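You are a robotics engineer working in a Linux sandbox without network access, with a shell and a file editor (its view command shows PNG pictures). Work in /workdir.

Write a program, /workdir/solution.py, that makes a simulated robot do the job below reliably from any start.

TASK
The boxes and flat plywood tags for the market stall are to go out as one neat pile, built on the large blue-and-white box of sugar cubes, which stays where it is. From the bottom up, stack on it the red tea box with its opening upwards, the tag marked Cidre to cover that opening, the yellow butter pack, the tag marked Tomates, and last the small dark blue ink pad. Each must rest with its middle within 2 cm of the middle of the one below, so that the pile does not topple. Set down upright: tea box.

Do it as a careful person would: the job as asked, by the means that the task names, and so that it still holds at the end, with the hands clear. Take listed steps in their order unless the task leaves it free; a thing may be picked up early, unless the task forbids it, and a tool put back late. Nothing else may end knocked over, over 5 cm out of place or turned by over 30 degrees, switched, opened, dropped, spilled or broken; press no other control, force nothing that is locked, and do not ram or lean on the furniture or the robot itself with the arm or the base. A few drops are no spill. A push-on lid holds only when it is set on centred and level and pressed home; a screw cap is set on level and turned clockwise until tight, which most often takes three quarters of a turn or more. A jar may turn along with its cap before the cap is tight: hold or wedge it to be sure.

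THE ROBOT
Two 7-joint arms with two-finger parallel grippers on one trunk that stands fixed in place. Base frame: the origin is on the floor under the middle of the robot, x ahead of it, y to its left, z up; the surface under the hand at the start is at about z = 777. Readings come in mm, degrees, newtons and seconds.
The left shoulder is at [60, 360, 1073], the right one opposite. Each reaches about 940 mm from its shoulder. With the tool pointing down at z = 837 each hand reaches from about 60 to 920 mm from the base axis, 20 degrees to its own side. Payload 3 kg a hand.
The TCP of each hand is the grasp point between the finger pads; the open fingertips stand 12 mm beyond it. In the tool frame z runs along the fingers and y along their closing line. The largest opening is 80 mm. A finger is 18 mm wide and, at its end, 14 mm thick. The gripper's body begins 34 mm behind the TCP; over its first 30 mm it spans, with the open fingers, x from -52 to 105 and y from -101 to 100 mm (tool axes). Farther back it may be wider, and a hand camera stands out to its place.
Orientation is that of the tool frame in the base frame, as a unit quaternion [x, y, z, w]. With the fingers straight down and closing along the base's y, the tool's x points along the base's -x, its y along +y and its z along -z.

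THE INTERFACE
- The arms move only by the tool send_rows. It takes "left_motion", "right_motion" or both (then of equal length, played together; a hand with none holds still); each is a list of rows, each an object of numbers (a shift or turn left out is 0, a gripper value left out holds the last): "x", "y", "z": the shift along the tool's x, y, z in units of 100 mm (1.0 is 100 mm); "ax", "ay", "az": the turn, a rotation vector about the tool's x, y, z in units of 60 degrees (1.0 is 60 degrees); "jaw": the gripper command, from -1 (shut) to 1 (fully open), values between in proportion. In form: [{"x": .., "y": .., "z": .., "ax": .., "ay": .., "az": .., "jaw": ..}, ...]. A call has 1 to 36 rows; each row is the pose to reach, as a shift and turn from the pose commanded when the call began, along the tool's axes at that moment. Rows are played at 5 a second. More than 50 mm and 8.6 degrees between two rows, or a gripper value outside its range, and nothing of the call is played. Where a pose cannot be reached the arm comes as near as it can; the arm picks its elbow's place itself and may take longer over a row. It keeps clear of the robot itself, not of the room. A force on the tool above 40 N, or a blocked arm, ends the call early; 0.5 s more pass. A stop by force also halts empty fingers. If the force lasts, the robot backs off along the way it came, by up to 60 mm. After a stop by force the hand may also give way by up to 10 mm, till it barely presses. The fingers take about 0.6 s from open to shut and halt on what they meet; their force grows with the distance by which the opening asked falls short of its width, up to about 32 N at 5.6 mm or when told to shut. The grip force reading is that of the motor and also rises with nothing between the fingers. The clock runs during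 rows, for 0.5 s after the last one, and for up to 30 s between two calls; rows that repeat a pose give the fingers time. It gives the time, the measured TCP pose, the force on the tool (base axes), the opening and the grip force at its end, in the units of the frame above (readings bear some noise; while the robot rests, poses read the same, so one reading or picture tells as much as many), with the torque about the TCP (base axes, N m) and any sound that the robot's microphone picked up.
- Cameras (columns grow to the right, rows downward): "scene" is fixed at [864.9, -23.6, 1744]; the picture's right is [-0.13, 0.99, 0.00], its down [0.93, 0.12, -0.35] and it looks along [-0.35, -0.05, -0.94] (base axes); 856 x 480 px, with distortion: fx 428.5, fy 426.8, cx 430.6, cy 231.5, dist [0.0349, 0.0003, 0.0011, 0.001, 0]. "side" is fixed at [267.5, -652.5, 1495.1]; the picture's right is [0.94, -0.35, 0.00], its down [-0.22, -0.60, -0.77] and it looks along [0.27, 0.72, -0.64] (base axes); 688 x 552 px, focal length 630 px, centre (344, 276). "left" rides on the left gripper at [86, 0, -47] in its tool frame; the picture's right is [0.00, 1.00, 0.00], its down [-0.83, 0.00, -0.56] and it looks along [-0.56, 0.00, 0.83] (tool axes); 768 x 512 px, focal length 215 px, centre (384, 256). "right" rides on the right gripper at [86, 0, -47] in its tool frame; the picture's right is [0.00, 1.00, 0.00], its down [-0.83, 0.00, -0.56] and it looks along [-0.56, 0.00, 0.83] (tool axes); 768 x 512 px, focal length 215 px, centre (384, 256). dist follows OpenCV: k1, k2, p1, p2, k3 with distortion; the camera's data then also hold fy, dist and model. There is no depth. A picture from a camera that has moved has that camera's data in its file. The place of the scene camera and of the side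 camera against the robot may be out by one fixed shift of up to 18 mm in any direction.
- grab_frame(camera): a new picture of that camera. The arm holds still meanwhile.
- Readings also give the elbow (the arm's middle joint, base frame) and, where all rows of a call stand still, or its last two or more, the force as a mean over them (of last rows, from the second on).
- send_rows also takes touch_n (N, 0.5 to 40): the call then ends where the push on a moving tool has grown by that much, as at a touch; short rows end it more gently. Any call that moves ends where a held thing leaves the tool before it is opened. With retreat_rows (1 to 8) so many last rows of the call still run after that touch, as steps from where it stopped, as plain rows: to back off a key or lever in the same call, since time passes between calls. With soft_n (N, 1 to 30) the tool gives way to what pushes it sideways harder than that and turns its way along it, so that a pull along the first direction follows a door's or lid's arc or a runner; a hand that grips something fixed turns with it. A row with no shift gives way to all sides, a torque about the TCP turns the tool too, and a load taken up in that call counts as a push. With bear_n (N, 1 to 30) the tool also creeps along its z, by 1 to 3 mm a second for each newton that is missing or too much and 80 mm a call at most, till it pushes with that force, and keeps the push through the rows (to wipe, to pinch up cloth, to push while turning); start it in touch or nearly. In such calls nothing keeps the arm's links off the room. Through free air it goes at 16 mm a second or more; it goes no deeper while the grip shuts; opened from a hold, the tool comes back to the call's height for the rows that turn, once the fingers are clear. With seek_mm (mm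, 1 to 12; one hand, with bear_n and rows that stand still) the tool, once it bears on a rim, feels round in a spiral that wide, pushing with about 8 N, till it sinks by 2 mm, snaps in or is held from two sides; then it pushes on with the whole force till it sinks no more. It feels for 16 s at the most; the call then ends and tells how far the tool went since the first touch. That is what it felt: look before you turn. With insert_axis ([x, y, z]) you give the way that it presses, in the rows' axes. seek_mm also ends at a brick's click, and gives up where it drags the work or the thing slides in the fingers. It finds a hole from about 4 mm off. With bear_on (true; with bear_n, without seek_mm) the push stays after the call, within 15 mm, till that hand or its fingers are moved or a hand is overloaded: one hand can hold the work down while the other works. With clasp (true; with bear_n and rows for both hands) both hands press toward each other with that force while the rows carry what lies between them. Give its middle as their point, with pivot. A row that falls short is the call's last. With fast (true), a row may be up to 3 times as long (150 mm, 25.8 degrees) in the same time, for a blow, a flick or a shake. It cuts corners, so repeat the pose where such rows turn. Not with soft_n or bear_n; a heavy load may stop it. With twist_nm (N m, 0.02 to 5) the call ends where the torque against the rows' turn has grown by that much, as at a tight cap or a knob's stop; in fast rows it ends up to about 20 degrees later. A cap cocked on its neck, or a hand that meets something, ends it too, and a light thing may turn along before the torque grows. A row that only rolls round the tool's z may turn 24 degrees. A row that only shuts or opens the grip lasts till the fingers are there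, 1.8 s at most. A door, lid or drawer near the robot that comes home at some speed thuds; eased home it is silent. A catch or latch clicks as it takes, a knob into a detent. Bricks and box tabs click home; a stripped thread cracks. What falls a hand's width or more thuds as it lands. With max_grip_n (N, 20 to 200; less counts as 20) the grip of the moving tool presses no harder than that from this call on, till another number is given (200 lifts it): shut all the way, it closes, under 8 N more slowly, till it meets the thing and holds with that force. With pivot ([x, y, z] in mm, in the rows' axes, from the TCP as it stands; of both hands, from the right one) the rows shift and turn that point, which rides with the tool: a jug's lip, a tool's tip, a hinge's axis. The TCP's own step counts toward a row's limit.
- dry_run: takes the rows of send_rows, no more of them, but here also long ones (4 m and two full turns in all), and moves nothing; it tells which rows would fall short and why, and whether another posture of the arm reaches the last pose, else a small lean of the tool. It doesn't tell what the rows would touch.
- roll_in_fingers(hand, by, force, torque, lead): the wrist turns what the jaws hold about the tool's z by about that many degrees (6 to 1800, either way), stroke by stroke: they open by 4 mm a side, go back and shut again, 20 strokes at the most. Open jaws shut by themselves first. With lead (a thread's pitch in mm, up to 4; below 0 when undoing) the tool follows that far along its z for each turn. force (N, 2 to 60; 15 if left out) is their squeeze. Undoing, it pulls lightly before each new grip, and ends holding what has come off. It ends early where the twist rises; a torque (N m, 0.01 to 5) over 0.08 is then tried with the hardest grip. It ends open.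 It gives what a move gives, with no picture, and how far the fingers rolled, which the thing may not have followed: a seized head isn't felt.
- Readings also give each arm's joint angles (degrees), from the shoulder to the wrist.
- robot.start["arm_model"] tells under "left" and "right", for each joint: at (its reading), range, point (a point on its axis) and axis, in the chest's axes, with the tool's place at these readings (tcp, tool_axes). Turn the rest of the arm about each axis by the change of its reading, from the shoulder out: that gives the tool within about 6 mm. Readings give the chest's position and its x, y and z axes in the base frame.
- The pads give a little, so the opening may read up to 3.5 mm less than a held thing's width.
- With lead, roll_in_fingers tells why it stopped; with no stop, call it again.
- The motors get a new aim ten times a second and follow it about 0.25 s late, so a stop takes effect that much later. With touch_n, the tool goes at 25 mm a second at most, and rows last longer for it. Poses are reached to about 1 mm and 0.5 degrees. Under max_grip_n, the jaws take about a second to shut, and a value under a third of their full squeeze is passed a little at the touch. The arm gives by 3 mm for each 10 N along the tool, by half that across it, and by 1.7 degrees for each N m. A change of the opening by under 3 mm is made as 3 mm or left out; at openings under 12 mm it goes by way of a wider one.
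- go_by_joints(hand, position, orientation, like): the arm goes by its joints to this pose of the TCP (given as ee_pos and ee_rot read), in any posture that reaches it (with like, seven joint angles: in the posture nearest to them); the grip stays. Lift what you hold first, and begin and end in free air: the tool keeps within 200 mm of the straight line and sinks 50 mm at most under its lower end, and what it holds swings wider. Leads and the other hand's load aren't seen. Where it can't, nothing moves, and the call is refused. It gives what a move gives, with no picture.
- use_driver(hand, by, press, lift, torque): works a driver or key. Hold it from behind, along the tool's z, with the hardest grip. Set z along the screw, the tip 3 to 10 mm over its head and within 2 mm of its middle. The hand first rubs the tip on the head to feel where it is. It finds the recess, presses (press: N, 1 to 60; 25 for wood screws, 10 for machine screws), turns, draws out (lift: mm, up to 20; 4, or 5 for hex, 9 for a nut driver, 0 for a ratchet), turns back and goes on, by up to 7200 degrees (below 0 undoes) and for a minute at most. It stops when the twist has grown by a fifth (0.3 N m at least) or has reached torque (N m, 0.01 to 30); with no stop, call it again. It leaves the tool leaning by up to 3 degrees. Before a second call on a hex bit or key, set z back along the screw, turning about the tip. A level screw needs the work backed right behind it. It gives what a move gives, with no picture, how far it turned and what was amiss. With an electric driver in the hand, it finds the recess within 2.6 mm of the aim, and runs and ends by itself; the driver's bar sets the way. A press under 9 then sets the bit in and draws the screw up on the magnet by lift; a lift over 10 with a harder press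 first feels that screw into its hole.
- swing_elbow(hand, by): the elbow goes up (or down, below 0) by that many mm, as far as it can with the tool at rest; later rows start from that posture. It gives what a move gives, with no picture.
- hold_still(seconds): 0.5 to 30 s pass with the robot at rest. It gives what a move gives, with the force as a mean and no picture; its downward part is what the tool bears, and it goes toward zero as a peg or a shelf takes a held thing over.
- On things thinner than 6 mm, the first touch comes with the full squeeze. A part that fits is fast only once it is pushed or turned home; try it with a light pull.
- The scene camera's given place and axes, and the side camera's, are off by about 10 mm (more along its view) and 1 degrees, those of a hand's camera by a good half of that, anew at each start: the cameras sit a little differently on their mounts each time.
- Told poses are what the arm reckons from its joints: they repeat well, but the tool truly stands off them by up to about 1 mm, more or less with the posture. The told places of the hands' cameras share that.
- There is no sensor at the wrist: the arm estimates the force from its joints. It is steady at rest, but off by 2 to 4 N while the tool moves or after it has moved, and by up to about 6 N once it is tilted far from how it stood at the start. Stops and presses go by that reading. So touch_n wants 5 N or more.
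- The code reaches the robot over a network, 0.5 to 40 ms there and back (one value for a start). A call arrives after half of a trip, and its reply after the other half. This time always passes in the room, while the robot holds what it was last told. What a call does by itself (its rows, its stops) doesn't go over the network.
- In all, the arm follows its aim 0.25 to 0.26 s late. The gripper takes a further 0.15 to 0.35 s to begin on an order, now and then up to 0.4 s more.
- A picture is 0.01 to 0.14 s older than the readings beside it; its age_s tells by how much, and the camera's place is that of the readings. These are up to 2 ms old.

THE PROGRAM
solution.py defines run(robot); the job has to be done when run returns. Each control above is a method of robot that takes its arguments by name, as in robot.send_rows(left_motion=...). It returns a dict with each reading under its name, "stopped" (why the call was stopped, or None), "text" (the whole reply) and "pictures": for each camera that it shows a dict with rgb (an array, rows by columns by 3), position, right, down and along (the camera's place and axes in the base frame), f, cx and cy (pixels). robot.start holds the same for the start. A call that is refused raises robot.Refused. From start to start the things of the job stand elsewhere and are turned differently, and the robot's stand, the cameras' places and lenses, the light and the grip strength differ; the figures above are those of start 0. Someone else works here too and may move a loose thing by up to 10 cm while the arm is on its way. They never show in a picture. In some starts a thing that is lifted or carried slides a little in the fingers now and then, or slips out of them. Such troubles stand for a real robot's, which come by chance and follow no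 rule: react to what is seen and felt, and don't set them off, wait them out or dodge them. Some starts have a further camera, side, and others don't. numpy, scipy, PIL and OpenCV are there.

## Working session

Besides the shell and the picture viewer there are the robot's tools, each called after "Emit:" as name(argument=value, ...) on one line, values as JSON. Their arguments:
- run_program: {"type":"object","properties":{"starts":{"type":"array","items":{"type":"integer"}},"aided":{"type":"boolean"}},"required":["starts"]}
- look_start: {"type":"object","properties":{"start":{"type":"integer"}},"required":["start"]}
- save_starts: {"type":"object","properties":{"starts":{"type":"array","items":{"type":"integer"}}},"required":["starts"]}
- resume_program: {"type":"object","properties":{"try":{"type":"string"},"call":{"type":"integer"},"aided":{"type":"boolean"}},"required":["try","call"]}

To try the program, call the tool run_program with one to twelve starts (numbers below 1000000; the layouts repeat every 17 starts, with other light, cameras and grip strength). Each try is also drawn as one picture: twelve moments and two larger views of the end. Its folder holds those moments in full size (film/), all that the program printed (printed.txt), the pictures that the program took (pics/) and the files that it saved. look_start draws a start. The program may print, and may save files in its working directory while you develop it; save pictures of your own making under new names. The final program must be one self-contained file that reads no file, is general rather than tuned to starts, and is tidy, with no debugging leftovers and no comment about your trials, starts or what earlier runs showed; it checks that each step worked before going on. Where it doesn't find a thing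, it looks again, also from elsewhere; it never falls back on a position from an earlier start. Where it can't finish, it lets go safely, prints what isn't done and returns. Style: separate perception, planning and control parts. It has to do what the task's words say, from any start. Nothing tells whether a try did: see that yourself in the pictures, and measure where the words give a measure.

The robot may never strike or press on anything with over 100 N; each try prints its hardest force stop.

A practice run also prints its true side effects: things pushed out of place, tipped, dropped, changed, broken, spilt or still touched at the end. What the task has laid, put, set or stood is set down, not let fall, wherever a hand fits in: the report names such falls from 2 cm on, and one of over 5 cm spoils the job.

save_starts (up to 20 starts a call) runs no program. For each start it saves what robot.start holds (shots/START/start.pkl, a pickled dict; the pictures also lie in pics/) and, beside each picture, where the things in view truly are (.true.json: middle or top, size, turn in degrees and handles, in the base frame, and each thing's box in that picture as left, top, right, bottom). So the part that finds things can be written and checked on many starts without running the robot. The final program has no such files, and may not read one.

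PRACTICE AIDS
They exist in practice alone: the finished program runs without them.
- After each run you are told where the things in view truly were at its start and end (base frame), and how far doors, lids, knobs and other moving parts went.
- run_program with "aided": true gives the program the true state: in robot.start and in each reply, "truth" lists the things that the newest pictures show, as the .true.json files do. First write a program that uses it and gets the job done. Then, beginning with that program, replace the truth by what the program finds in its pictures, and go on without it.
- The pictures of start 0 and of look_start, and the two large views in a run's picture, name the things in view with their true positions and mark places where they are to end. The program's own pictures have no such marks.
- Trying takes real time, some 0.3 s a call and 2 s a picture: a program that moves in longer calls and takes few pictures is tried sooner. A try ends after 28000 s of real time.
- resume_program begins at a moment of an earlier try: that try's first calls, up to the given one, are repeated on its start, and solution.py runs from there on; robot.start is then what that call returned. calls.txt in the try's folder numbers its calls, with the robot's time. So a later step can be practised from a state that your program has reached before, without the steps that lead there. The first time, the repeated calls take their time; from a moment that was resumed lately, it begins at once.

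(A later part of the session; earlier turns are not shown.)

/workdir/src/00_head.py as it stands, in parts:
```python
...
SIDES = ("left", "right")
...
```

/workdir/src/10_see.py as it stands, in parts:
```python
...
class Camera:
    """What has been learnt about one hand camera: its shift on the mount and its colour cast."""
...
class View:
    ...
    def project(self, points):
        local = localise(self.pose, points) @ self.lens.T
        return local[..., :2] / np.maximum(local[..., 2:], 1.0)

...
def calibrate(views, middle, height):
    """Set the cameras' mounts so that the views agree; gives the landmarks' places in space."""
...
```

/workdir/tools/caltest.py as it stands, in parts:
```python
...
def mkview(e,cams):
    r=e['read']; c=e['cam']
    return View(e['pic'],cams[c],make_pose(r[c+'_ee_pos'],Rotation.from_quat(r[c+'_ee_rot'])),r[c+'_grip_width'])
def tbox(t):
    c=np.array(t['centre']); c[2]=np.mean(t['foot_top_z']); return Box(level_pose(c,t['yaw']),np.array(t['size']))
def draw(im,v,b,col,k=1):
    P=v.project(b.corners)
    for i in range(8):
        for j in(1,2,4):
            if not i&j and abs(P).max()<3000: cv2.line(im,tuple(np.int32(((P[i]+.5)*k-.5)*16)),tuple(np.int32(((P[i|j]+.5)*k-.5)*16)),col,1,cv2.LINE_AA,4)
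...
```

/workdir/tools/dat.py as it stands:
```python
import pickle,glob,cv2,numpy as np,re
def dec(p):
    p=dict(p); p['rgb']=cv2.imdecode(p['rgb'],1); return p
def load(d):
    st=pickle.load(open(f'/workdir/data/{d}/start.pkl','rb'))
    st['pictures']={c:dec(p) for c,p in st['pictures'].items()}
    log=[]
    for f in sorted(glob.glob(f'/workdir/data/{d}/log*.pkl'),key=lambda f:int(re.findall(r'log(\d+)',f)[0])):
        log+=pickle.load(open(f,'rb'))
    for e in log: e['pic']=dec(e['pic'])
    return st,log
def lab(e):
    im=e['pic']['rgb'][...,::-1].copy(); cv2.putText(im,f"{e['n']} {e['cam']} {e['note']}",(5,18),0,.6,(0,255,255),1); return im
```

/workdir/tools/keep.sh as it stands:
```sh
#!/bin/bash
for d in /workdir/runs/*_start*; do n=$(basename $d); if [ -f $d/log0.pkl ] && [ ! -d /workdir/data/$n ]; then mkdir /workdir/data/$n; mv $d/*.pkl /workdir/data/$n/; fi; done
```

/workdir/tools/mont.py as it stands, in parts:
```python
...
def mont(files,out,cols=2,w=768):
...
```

```bash
cd /workdir && tools/keep.sh; for s in 22 29 20; do echo == $s; grep -v '^ *$' runs/007_start$s/printed.txt | sed -n '14,200p' | cut -c1-260 | head -48; done
```

```text
== 22
 [-0.29 -4.08  2.65  0.32  0.13  0.18]]
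PLAN tag Cidre PUSH left cost 3.5 grip [66. -0. 12.] [-46.   0.] [-46.   0.] by [-28.  29.   0.] 24
  #23 t=38.8 right n=12 [409.5, -359.8, 1133.3] F=[-1.2, 0.8, -0.1] w=79.9 g=0.0 q=[-6, -38, 5, 145, 3, 73, -3]  
  #25 t=43.2 left n=18 [509.8, -57.6, 861.5] F=[-0.3, 0.2, 0.1] w=23.8 g=0.1 q=[37, 28, 6, 113, -5, 40, 0]  
   true tag Cidre:hover [464.0, -10.0, 786.0] -46.0 tilt 0 in tool [65.9  0.3 76.2]
  #27 t=46.2 left n=12 [510.1, -57.5, 802.7] F=[-1.4, -1.9, 2.1] w=23.8 g=0.2 q=[37, 35, 6, 112, -6, 34, 1]  
  #28 t=48.1 left n=9 [510.1, -57.4, 796.5] F=[-1.8, 1.6, 2.4] w=23.8 g=0.0 q=[37, 36, 6, 112, -6, 33, 1] stopped in row 7 (left hand): the force on the tool changed by as much as was asked; the commanded pose now lies on the row's line 
  #29 t=48.8 left n=1 [510.1, -57.4, 797.5] F=[-0.5, 1.8, 1.1] w=23.8 g=0.1 q=[37, 35, 6, 112, -6, 33, 1]  
   touch at -0.7999999999999545 skim 1.0
   true tag Cidre:down [464.0, -10.0, 786.0] -46.0 tilt 0 in tool [66.1  0.2 12.2]
  #31 t=51.4 left n=10 [477.5, -22.5, 797.0] F=[-0.8, -2.1, -0.3] w=23.8 g=0.1 q=[36, 30, 6, 123, -6, 27, 0]  
   push touched False
  #32 t=52.2 left n=1 [479.1, -25.0, 800.0] F=[-1.4, 0.5, 0.5] w=23.8 g=0.0 q=[36, 30, 6, 122, -6, 28, 0]  
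  #33 t=53.5 left n=4 [478.9, -24.7, 864.4] F=[-1.7, 0.4, 1.3] w=23.8 g=0.0 q=[35, 21, 8, 124, -4, 35, -1]  
   true tag Cidre:slid [437.0, 19.0, 786.0] -46.0 tilt 0 in tool [60.8  0.2 78.7]
   PUSHED [1. 0.] 0.0
PLAN tea box  left cost 3.9 grip [-22.   0.  28.] [-46.  32.] [-46.  32.] by [-200. -200.    0.] 80.0
  #35 t=55.3 right n=3 [397.7, -450.7, 1134.5] F=[-0.6, 0.0, 0.1] w=79.9 g=0.0 q=[-14, -38, -1, 145, 0, 73, 1]  
  #37 t=58.2 left n=11 [864.3, 4.4, 916.1] F=[-0.1, -0.7, -1.1] w=79.9 g=0.1 q=[15, 64, 14, 52, 3, 36, -30]  
   true tea box:hover [880.0, -11.0, 823.0] -46.0 tilt 0 in tool [30.5  1.1 90.6]
  #39 t=61.7 left n=14 [864.8, 3.1, 850.8] F=[0.3, 0.1, 1.6] w=79.9 g=0.1 q=[16, 72, 14, 47, 3, 33, -32]  
   true tea box:down [880.0, -11.0, 823.0] -46.0 tilt 0 in tool [-2.8  1.4 34.5]
  #41 t=63.7 left n=2 [864.8, 3.1, 851.1] F=[0.7, 0.3, 1.5] w=59.7 g=17.1 q=[16, 72, 14, 47, 3, 33, -32]  
SETBACK tea box grip
   true tea box:setback [879.0, -12.0, 823.0] -46.0 tilt 0 in tool [-2.7  0.1 34.8]
  #43 t=65.1 left n=2 [864.8, 3.1, 851.1] F=[0.7, 0.2, 1.5] w=79.9 g=0.1 q=[16, 72, 14, 47, 3, 33, -32]  
  #44 t=66.4 left n=4 [864.4, 3.3, 921.5] F=[0.1, 0.2, -0.3] w=79.9 g=0.1 q=[15, 64, 14, 51, 3, 37, -30]  
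   true tea box:setback2 [879.0, -12.0, 823.0] -46.0 tilt 0 in tool [34.1  0.4 94.8]
PLAN tea box  left cost 3.9 grip [-22.   0.  28.] [-46.  32.] [-46.  32.] by [-200. -200.    0.] 80.0
  #47 t=67.8 left n=1 [862.6, 4.2, 917.3] F=[0.7, -0.7, -0.9] w=79.9 g=0.0 q=[15, 63, 14, 54, 3, 35, -30]  
   true tea box:hover [879.0, -12.0, 823.0] -46.0 tilt 0 in tool [31.   0.2 92. ]
  #49 t=71.2 left n=14 [863.2, 4.5, 852.2] F=[1.2, -1.2, 1.8] w=79.9 g=0.0 q=[16, 71, 14, 49, 3, 32, -31]  
   true tea box:down [879.0, -12.0, 823.0] -46.0 tilt 0 in tool [-3.7 -0.1 36.9]
  #51 t=73.2 left n=2 [863.2, 4.5, 852.1] F=[1.6, -1.5, 1.7] w=59.7 g=17.5 q=[16, 71, 14, 49, 3, 32, -31]  
SETBACK tea box grip
   true tea box:setback [879.0, -12.0, 823.0] -46.0 tilt 0 in tool [-3.7 -0.2 36.8]
  #53 t=74.7 left n=2 [863.2, 4.5, 852.1] F=[1.2, -1.4, 1.6] w=79.9 g=0.1 q=[16, 71, 14, 49, 3, 32, -31]  
  #54 t=76.0 left n=4 [862.5, 4.1, 922.3] F=[0.4, 0.9, -0.6] w=79.9 g=0.0 q=[15, 63, 14, 54, 3, 35, -30]  
   true tea box:setback2 [879.0, -12.0, 823.0] -46.0 tilt 0 in tool [33.4  0.2 96.3]
PLAN tea box  left cost 3.9 grip [-22.   0.  28.] [-46.  32.] [-46.  32.] by [-200. -200.    0.] 80.0
  #57 t=77.4 left n=1 [862.8, 4.3, 917.0] F=[0.5, 0.9, 1.3] w=79.9 g=0.1 q=[15, 63, 14, 54, 3, 35, -30]  
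   true tea box:hover [879.0, -12.0, 823.0] -46.0 tilt 0 in tool [30.8 -0.  91.7]
  #59 t=80.8 left n=14 [863.0, 4.7, 851.4] F=[0.2, -0.9, 0.7] w=79.9 g=0.1 q=[16, 71, 14, 50, 3, 31, -31]  
   true tea box:down [879.0, -12.0, 823.0] -46.0 tilt 0 in tool [-4.5 -0.2 36.4]
  #61 t=82.8 left n=2 [862.9, 4.5, 852.5] F=[0.7, 0.6, 0.6] w=59.7 g=17.0 q=[16, 70, 14, 50, 3, 31, -31]  
SETBACK tea box grip
   true tea box:setback [879.0, -12.0, 823.0] -46.0 tilt 0 in tool [-3.8 -0.  37.2]
  #63 t=84.2 left n=2 [862.9, 4.5, 852.5] F=[1.2, 0.4, -0.2] w=79.9 g=0.0 q=[16, 70, 14, 50, 3, 31, -31]  
== 29
 [ 3.01 -4.24 -7.16  0.17 -0.57  0.11]]
PLAN tag Cidre PUSH right cost 4.5 grip [-66.   0.  12.] [6. 0.] [6. 0.] by [119.  13.   0.] 24
  #24 t=40.6 right n=10 [205.0, 214.5, 866.2] F=[1.6, 1.4, 0.4] w=24.1 g=0.1 q=[69, 24, 7, 118, -4, 38, 73]  
   true tag Cidre:hover [271.0, 221.0, 789.0] 6.0 tilt 0 in tool [-66.6  -0.4  76.4]
  #26 t=43.5 right n=12 [205.2, 214.3, 806.9] F=[0.0, 0.6, 2.4] w=24.1 g=0.1 q=[70, 32, 6, 117, -6, 31, 74]  
  #27 t=45.8 right n=9 [205.4, 215.0, 800.2] F=[0.0, 1.2, 2.3] w=24.1 g=0.1 q=[70, 32, 6, 117, -6, 31, 74] stopped in row 9 (right hand): the force on the tool changed by as much as was asked; the commanded pose now lies on the row's lin 
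  #28 t=46.5 right n=1 [205.4, 214.7, 801.3] F=[0.6, 1.1, 1.6] w=24.1 g=0.1 q=[70, 32, 6, 117, -6, 31, 74]  
   touch at -1.099999999999909 skim 1.099999999999909
   true tag Cidre:down [271.0, 221.0, 789.0] 6.0 tilt 0 in tool [-65.9  -0.5  11.5]
  #30 t=52.3 right n=26 [331.2, 226.4, 801.3] F=[0.0, 0.0, 0.6] w=24.1 g=0.0 q=[61, 39, 5, 104, -5, 37, 63]  
   push touched False
  #31 t=53.0 right n=1 [328.0, 226.6, 804.5] F=[1.6, -0.4, 0.4] w=24.1 g=0.0 q=[61, 38, 5, 105, -5, 37, 63]  
  #32 t=54.3 right n=4 [328.6, 226.7, 869.6] F=[1.6, -0.1, -0.8] w=24.1 g=0.2 q=[60, 31, 6, 106, -4, 43, 62]  
   true tag Cidre:slid [390.0, 234.0, 789.0] 6.0 tilt 0 in tool [-61.5   0.8  80.3]
   PUSHED [-0.  0.] 0.0
PLAN butter pack  left cost 1.9 grip [ 0.  0. 12.] [6. 0.] [6. 0.] by [-25. 325.   0.] 76.0
  #34 t=59.9 right n=21 [407.9, -361.0, 1133.2] F=[-0.6, -0.2, -0.7] w=24.1 g=0.0 q=[21, -40, -17, 145, -12, 74, 11]  
  #36 t=64.2 left n=15 [574.1, 234.8, 885.7] F=[0.1, -0.1, -0.2] w=75.8 g=0.1 q=[9, 14, 5, 132, -2, 34, 21]  
   true butter pack:hover [574.0, 234.0, 808.0] 6.0 tilt 0 in tool [ 0.6 -0.8 77.7]
  #38 t=68.3 left n=14 [574.6, 234.3, 821.3] F=[0.7, 1.3, 0.0] w=75.8 g=0.1 q=[9, 22, 4, 131, -4, 26, 22]  
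   true butter pack:down [574.0, 234.0, 808.0] 6.0 tilt 0 in tool [ 0.7 -0.2 13.3]
  #40 t=70.4 left n=2 [574.5, 234.3, 821.3] F=[0.0, 1.2, -0.3] w=60.3 g=17.2 q=[10, 22, 4, 131, -4, 26, 22]  
  #41 t=71.7 left n=4 [574.6, 234.2, 850.7] F=[0.0, 0.7, -3.2] w=60.3 g=17.1 q=[9, 18, 4, 132, -3, 30, 22]  
   true butter pack:lifted [574.0, 234.0, 837.0] 6.0 tilt 0 in tool [ 0.7 -0.1 13.2]
  #43 t=75.5 left n=16 [550.0, 559.3, 851.9] F=[-0.2, 0.0, -1.8] w=60.3 g=16.4 q=[-15, 18, -7, 132, 5, 30, -20]  
   true butter pack:above [550.0, 559.0, 839.0] 6.0 tilt 0 in tool [ 0.2 -0.3 13.4]
  #45 t=76.2 left n=1 [550.0, 559.2, 852.1] F=[0.1, 0.2, -1.9] w=60.3 g=17.2 q=[-15, 18, -7, 132, 4, 30, -20]  
  #46 t=78.1 left n=7 [548.2, 559.0, 826.1] F=[-0.2, 0.5, -1.7] w=60.3 g=16.6 q=[-15, 21, -7, 132, 6, 26, -20]  
  #47 t=80.3 left n=10 [548.1, 558.8, 820.9] F=[0.4, 0.9, -3.7] w=60.3 g=17.6 q=[-15, 22, -6, 132, 6, 26, -21] stopped in row 8 (left hand): the force on the tool changed by as much as was asked; the commanded pose now lies on the row's line 
   place touch 0.1999999999999318
   true butter pack:set [548.0, 558.0, 808.0] 6.0 tilt 0 in tool [ 0.2 -0.7 12.9]
  #49 t=81.7 left n=2 [548.1, 558.8, 821.0] F=[0.5, 0.9, -1.2] w=76.2 g=0.1 q=[-15, 22, -6, 132, 6, 26, -21]  
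  #50 t=83.0 left n=4 [548.4, 558.8, 885.6] F=[0.4, 1.1, -0.6] w=76.2 g=0.0 q=[-14, 13, -8, 132, 4, 34, -19]  
   true butter pack:released [548.0, 558.0, 808.0] 6.0 tilt 0 in tool [ 0.8 -0.4 77.6]
   PLACED butter pack [-1. -1.  0.]
PLAN ink pad  right cost 1.3 grip [0. 0. 9.] [6. 0.] [6. 0.] by [100.  25.   0.] 74.0
  #52 t=87.2 left n=14 [232.9, 662.0, 1131.9] F=[-0.6, 0.5, -0.8] w=76.2 g=0.2 q=[-39, -41, -17, 145, -12, 74, 11]  
  dry right hand would fall short: row 8 (row 8: the arm would meet the other arm; short by 12.0 mm and 0.0 degrees; another posture of the arm reaches the last pose)
SETBACK ink pad dry
   true ink pad:setback [246.0, 299.0, 795.0] 6.0 tilt 0 in tool [ 310.2 -191.4  335.6]
  #55 t=88.7 left n=2 [234.1, 661.3, 1133.2] F=[-0.4, 0.5, -0.5] w=79.9 g=0.0 q=[-39, -40, -17, 145, -12, 74, 11]  
  #56 t=90.0 left n=4 [233.9, 661.7, 1202.8] F=[-0.2, 0.5, -1.2] w=79.9 g=0.1 q=[-38, -40, -16, 135, -10, 84, 11]  
   true ink pad:setback2 [246.0, 299.0, 795.0] 6.0 tilt 0 in tool [ 310.  -190.7  406.8]
PLAN ink pad  right cost 1.3 grip [0. 0. 9.] [6. 0.] [6. 0.] by [100.  25.   0.] 74.0
  #58 t=91.7 left n=2 [234.7, 663.7, 1132.3] F=[-0.6, 1.1, 0.3] w=79.9 g=0.1 q=[-39, -40, -17, 145, -12, 74, 11]  
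  dry right hand would fall short: row 8 (row 8: the arm would meet the other arm; short by 12.0 mm and 0.0 degrees; another posture of the arm reaches the last pose)
SETBACK ink pad dry
   true ink pad:setback [246.0, 299.0, 795.0] 6.0 tilt 0 in tool [ 309.9 -193.2  337. ]
== 20
 [ 1.18  1.83  3.08 -0.05  0.33  0.14]]
PLAN ink pad PUSH left cost 5.9 grip [-64.  -0.  10.] [-137.    0.] [-137.    0.] by [ 68. -73.   0.] 0
  #23 t=40.4 right n=19 [235.0, -663.1, 1133.1] F=[0.0, -0.4, -2.8] w=80.0 g=0.0 q=[-49, -39, -9, 145, -6, 73, 5]  
  #25 t=45.8 left n=24 [337.7, -252.0, 853.9] F=[0.1, 0.4, -0.3] w=0.0 g=33.9 q=[51, 38, 16, 98, -14, 46, -63]  
   true ink pad:hover [382.0, -298.0, 778.0] -47.0 tilt 0 in tool [ 0.9 63.9 75.9]
  #27 t=49.1 left n=14 [338.2, -251.7, 789.2] F=[-0.1, 1.1, 0.1] w=0.0 g=34.2 q=[52, 45, 15, 97, -16, 40, -62]  
   true ink pad:down [382.0, -298.0, 778.0] -47.0 tilt 0 in tool [ 0.4 63.7 11.3]
  #29 t=54.1 left n=22 [411.0, -330.0, 788.4] F=[-0.4, -0.7, -0.4] w=0.0 g=34.0 q=[55, 65, 14, 60, -15, 57, -68]  
   push touched False
  #30 t=54.8 left n=1 [408.6, -327.5, 792.3] F=[-0.7, 1.0, -0.9] w=0.0 g=34.3 q=[54, 63, 14, 62, -15, 56, -68]  
  #31 t=56.1 left n=4 [409.5, -327.8, 857.8] F=[-0.5, 0.2, -1.6] w=0.0 g=33.7 q=[54, 57, 15, 63, -15, 61, -68]  
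   true ink pad:slid [451.0, -372.0, 778.0] -47.0 tilt 0 in tool [ 0.2 60.3 80. ]
   PUSHED [ 1. -1.] 0.0
PLAN tag Tomates  left cost 2.2 grip [-32.   0.  12.] [-47.   0.] [-47.   0.] by [-25.  50.   0.] 80.0
  #33 t=58.9 right n=9 [376.0, -418.6, 1133.1] F=[0.3, -1.1, -1.1] w=80.0 g=0.0 q=[-22, -44, 10, 148, 7, 76, -6]  
SETBACK tag Tomates the right hand fell short by 68 mm
   true tag Tomates:setback [583.0, -22.0, 772.0] -47.0 tilt 0 in tool [ 335.7 -105.2   84.4]
  #35 t=60.6 left n=2 [409.7, -327.8, 857.6] F=[-1.4, 0.1, -0.5] w=80.0 g=0.0 q=[54, 57, 15, 63, -15, 61, -68]  
  #36 t=61.4 left n=4 [409.7, -327.8, 857.5] F=[-1.3, 0.1, -0.5] w=80.0 g=0.0 q=[54, 57, 15, 63, -15, 61, -68]  
Traceback (most recent call last):
  File "solution.py", line 923, in run
    if s.do(moves,not m): names.pop(0)
       ~~~~^^^^^^^^^^^^^
  File "solution.py", line 894, in do
    arm,m=s.approach(name,moves)
          ~~~~~~~~~~^^^^^^^^^^^^
  File "solution.py", line 878, in approach
    s.make_room(arm,[m.start[:3,3],m.end[:3,3]])
    ~~~~~~~~~~~^^^^^^^^^^^^^^^^^^^^^^^^^^^^^^^^^
  File "solution.py", line 861, in make_room
    if pose_gap(p,o.aim)[0]>10: s.travel(o,p)
                                ~~~~~~~~^^^^^
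  File "solution.py", line 857, in travel
    arm.move(plan_route(arm.reach,arm.aim,goal,s.scene.obstacles(but),s.z+(100 if load is None else 30),load),step,opening)
    ~~~~~~~~^^^^^^^^^^^^^^^^^^^^^^^^^^^^^^^^^^^^^^^^^^^^^^^^^^^^^^^^^^^^^^^^^^^^^^^^^^^^^^^^^^^^^^^^^^^^^^^^^^^^^^^^^^^^^^^
  File "solution.py", line 772, in move
    stop = self._play(interpolate(self.aim, waypoints, step), opening, **options)
  File "solution.py", line 757, in _play
    raise Setback(f"the {self.side} hand fell short by {distance:.0f} mm")
<run_path>.Setback: the right hand fell short by 68 mm
During handling of the above exception, another exception occurred:
Traceback (most recent call last):
  File "solution.py", line 928, in run
    try: Job(Spy(robot)).run()
```

```bash
cd /workdir && cat > /tmp/t.py <<'EOF'
import sys; sys.path.insert(0,'tools')
from caltest import *
ims=[]
for d in ('007_start22','007_start23'):
    st,log=load(d); cams={s:Camera(np.eye(4),np.ones(3)) for s in SIDES}
    S=[e for e in log if 'survey' in e['note']]; views=[mkview(e,cams) for e in S]
    T=[t for t in st['truth'] if 'size' in t and any(k in t['name'] for k in('tag','box','butter','ink'))]
    print([(t['size'],t['foot_top_z']) for t in T])
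    calibrate(views,np.mean([t['centre'] for t in T],0),777.)
    for note in('tea box:hover','tea box:down'):
        e=[e for e in log if e['note']==note][0]; v=mkview(e,cams); im=v.rgb[...,::-1].copy()
        for t in e['truth']:
            if 'box' in t['name']: draw(im,v,tbox(t),(0,255,0))
        ims.append(im)
mont(ims,'viz/m.png',2,900)
EOF
python3 /tmp/t.py; grep -A8 'PLAN tea' runs/007_start23/printed.txt | cut -c1-150;  grep -h -B1 -A0 'lifted' runs/00[4-7]*/printed.txt | grep -v '^--' | paste - - | sed -E 's/.*(w=[0-9.]+ g=[0-9.]+).*true ([a-zA-Z ]+):.*/\2 \1/' | sort | uniq | tr '\n' ';'
```

```text
[([140.0, 66.0, 78.0], [784.0, 862.0]), ([170.0, 112.0, 54.0], [784.0, 838.0]), ([100.0, 70.0, 3.0], [784.0, 787.0]), ([100.0, 62.0, 40.0], [784.0, 824.0]), ([100.0, 70.0, 3.0], [784.0, 787.0]), ([90.0, 60.0, 14.0], [784.0, 798.0])]
9425 0.19953603505539294 [[-4.77 -1.39  3.14 -0.38  0.26 -0.19]
 [-0.29 -4.08  2.65  0.32  0.13  0.18]]
[([140.0, 66.0, 78.0], [771.0, 849.0]), ([170.0, 112.0, 54.0], [771.0, 825.0]), ([100.0, 70.0, 3.0], [771.0, 774.0]), ([100.0, 62.0, 40.0], [771.0, 811.0]), ([100.0, 70.0, 3.0], [771.0, 774.0]), ([90.0, 60.0, 14.0], [771.0, 785.0])]
9197 0.25090227506937796 [[  1.37  -3.03   8.94  -0.21   0.58   0.21]
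 [ -0.3    0.43 -10.57  -0.34  -0.19  -0.53]]
PLAN tea box  left cost 12.9 grip [-22.  -0.  22.] [-42.  24.] [ 5. 24.] by [  49. -213.   54.] 80.0
  #58 t=80.8 right n=3 [410.8, -359.5, 1133.0] F=[0.7, 0.0, -0.6] w=80.0 g=0.0 q=[-3, -38, 3, 145, 1, 73, -1]  
  #60 t=83.3 left n=10 [723.7, 135.6, 898.1] F=[-0.1, 0.0, -2.1] w=79.6 g=0.0 q=[-2, 33, 21, 109, -1, 18, -28]  
   true tea box:hover [740.0, 121.0, 810.0] -42.0 tilt 0 in tool [15.4 -0.  89.5]
  #62 t=86.6 left n=14 [723.4, 136.3, 832.7] F=[0.0, 0.4, 0.1] w=79.6 g=0.1 q=[0, 41, 18, 108, -2, 12, -28]  
   true tea box:down [740.0, 121.0, 810.0] -42.0 tilt 0 in tool [-11.6  -0.3  29.9]
  #64 t=88.4 left n=2 [723.4, 136.3, 832.8] F=[-0.2, 0.2, 0.1] w=64.0 g=17.4 q=[0, 41, 18, 108, -2, 12, -28]  
  #65 t=89.7 left n=4 [723.3, 136.2, 862.6] F=[0.4, 1.0, -4.4] w=64.0 g=17.9 q=[-1, 37, 20, 109, -2, 15, -28]  
   true tea box:lifted [740.0, 121.0, 840.0] -42.0 tilt 0 in tool [-11.5  -0.1  30.2]
butter pack w=57.8 g=17.2;butter pack w=59.4 g=17.2;butter pack w=59.6 g=16.9;butter pack w=59.8 g=17.9;butter pack w=60.1 g=17.0;butter pack w=60.2 g=18.5;butter pack w=60.3 g=17.1;ink pad w=59.4 g=17.9;ink pad w=59.5 g=18.7;ink pad w=59.6 g=17.8;ink pad w=59.6 g=19.3;ink pad w=59.7 g=17.7;ink pad w=59.8 g=17.7;tag Cidre w=69.0 g=18.8;tag Cidre w=69.1 g=18.4;tag Cidre w=69.1 g=19.0;tag Cidre w=69.2 g=18.1;tag Cidre w=69.2 g=20.2;tag Tomates w=68.8 g=20.3;tag Tomates w=69.0 g=18.1;tag Tomates w=69.1 g=17.9;tag Tomates w=69.1 g=19.0;tag Tomates w=69.1 g=19.3;tag Tomates w=69.1 g=19.6;tag Tomates w=69.2 g=17.4;tea box w=63.8 g=19.2;tea box w=64.0 g=17.9;tea box w=64.1 g=16.6;tea box w=64.1 g=17.6;tea box w=64.2 g=17.5;
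```

View /workdir/viz/m.png

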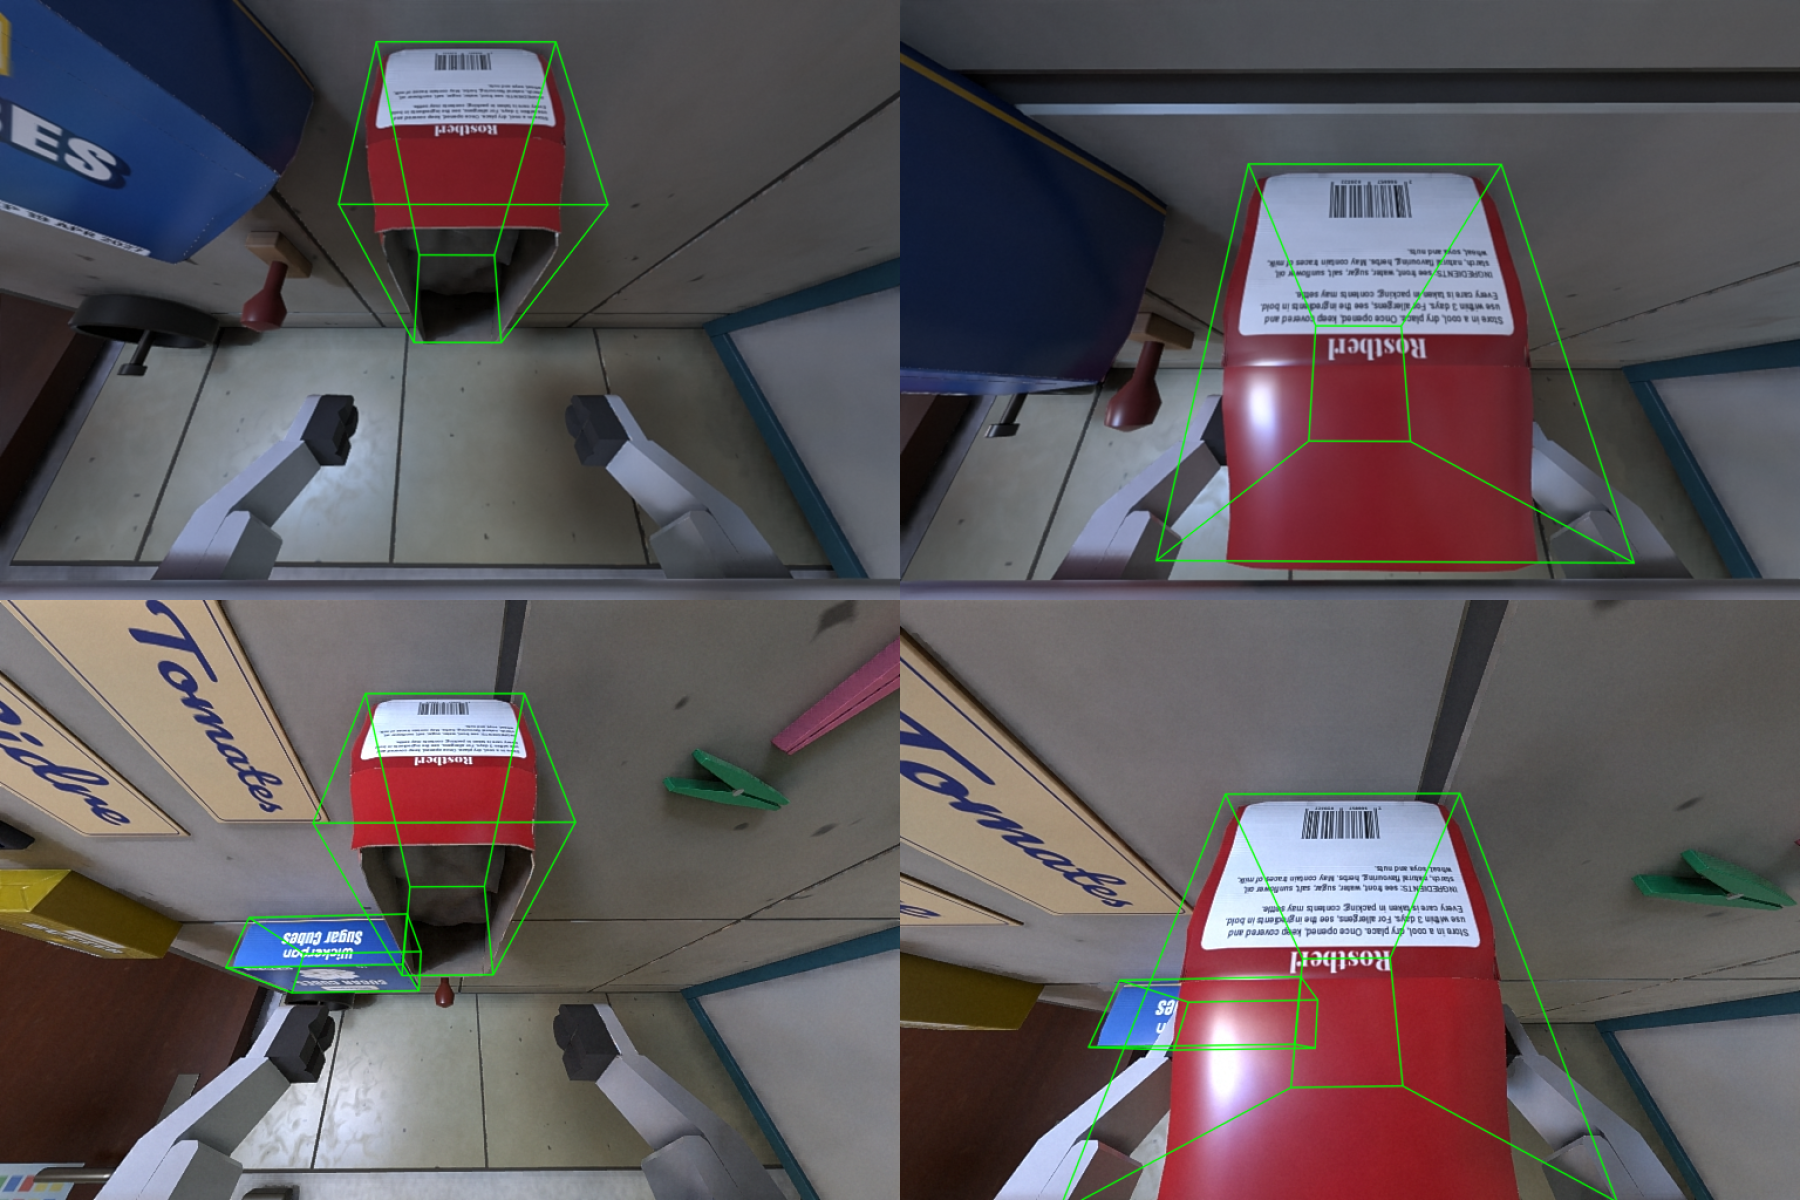

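```bash
cd /workdir && cat >> tools/caltest.py <<'EOF'
import os
def prep(d):
    st,log=load(d); cams={s:Camera(np.eye(4),np.ones(3)) for s in SIDES}
    log=[e for e in log if e['cam'] in SIDES]
    for e in log: e['v']=mkview(e,cams)
    f=f'/workdir/data/{d}/cal.pkl'
    T=[t for e in log[:10] for t in e['truth'] if 'size' in t and any(k in t['name'] for k in('tag','box','butter','ink'))]
    if not os.path.exists(f):
        P=calibrate([e['v'] for e in log if 'survey' in e['note']],np.mean([t['centre'] for t in T],0),777.)
        pickle.dump(({s:c.mount for s,c in cams.items()},P),open(f,'wb'))
    M,P=pickle.load(open(f,'rb'))
    for s in SIDES: cams[s].mount=M[s]
    return st,log,cams,P
def crop(v,b,extra=(),w=450,h=300,img=None):
    P=v.project(b.corners); c=(P.min(0)+P.max(0))/2; k=min(w/(np.ptp(P[:,0])*1.3),h/(np.ptp(P[:,1])*1.3))
    A=np.array([[k,0,w/2-k*c[0]],[0,k,h/2-k*c[1]]])
    im=cv2.warpAffine(v.rgb[...,::-1].copy() if img is None else img,A,(w,h),flags=cv2.INTER_CUBIC)
    for bb,col in [(b,(0,255,0)),*extra]:
        Q=v.project(bb.corners)@A[:,:2].T+A[:,2]
        for i in range(8):
            for j in(1,2,4):
                if not i&j and abs(Q).max()<3000: cv2.line(im,tuple(np.int32(Q[i]*16)),tuple(np.int32(Q[i|j]*16)),col,1,cv2.LINE_AA,4)
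    return im
EOF
cat > /tmp/t.py <<'EOF'
import sys; sys.path.insert(0,'tools')
from caltest import *
ims=[]
st,log,cams,P=prep('007_start23')
for name,idx in(('tea box',(0,1,2,3,4,6,7,8)),('butter pack',(2,3,5,7)),('sugar box',(1,2,3,7)),('ink pad',(2,3,4,9))):
    for i in idx:
        e=log[i]; t=[t for t in e['truth'] if t['name']==name]
        if t: ims.append(crop(e['v'],tbox(t[0])))
mont(ims,'viz/m.png',4,450)
EOF
python3 /tmp/t.py
```

```text
9197 0.25090227506937796 [[  1.37  -3.03   8.94  -0.21   0.58   0.21]
 [ -0.3    0.43 -10.57  -0.34  -0.19  -0.53]]
```

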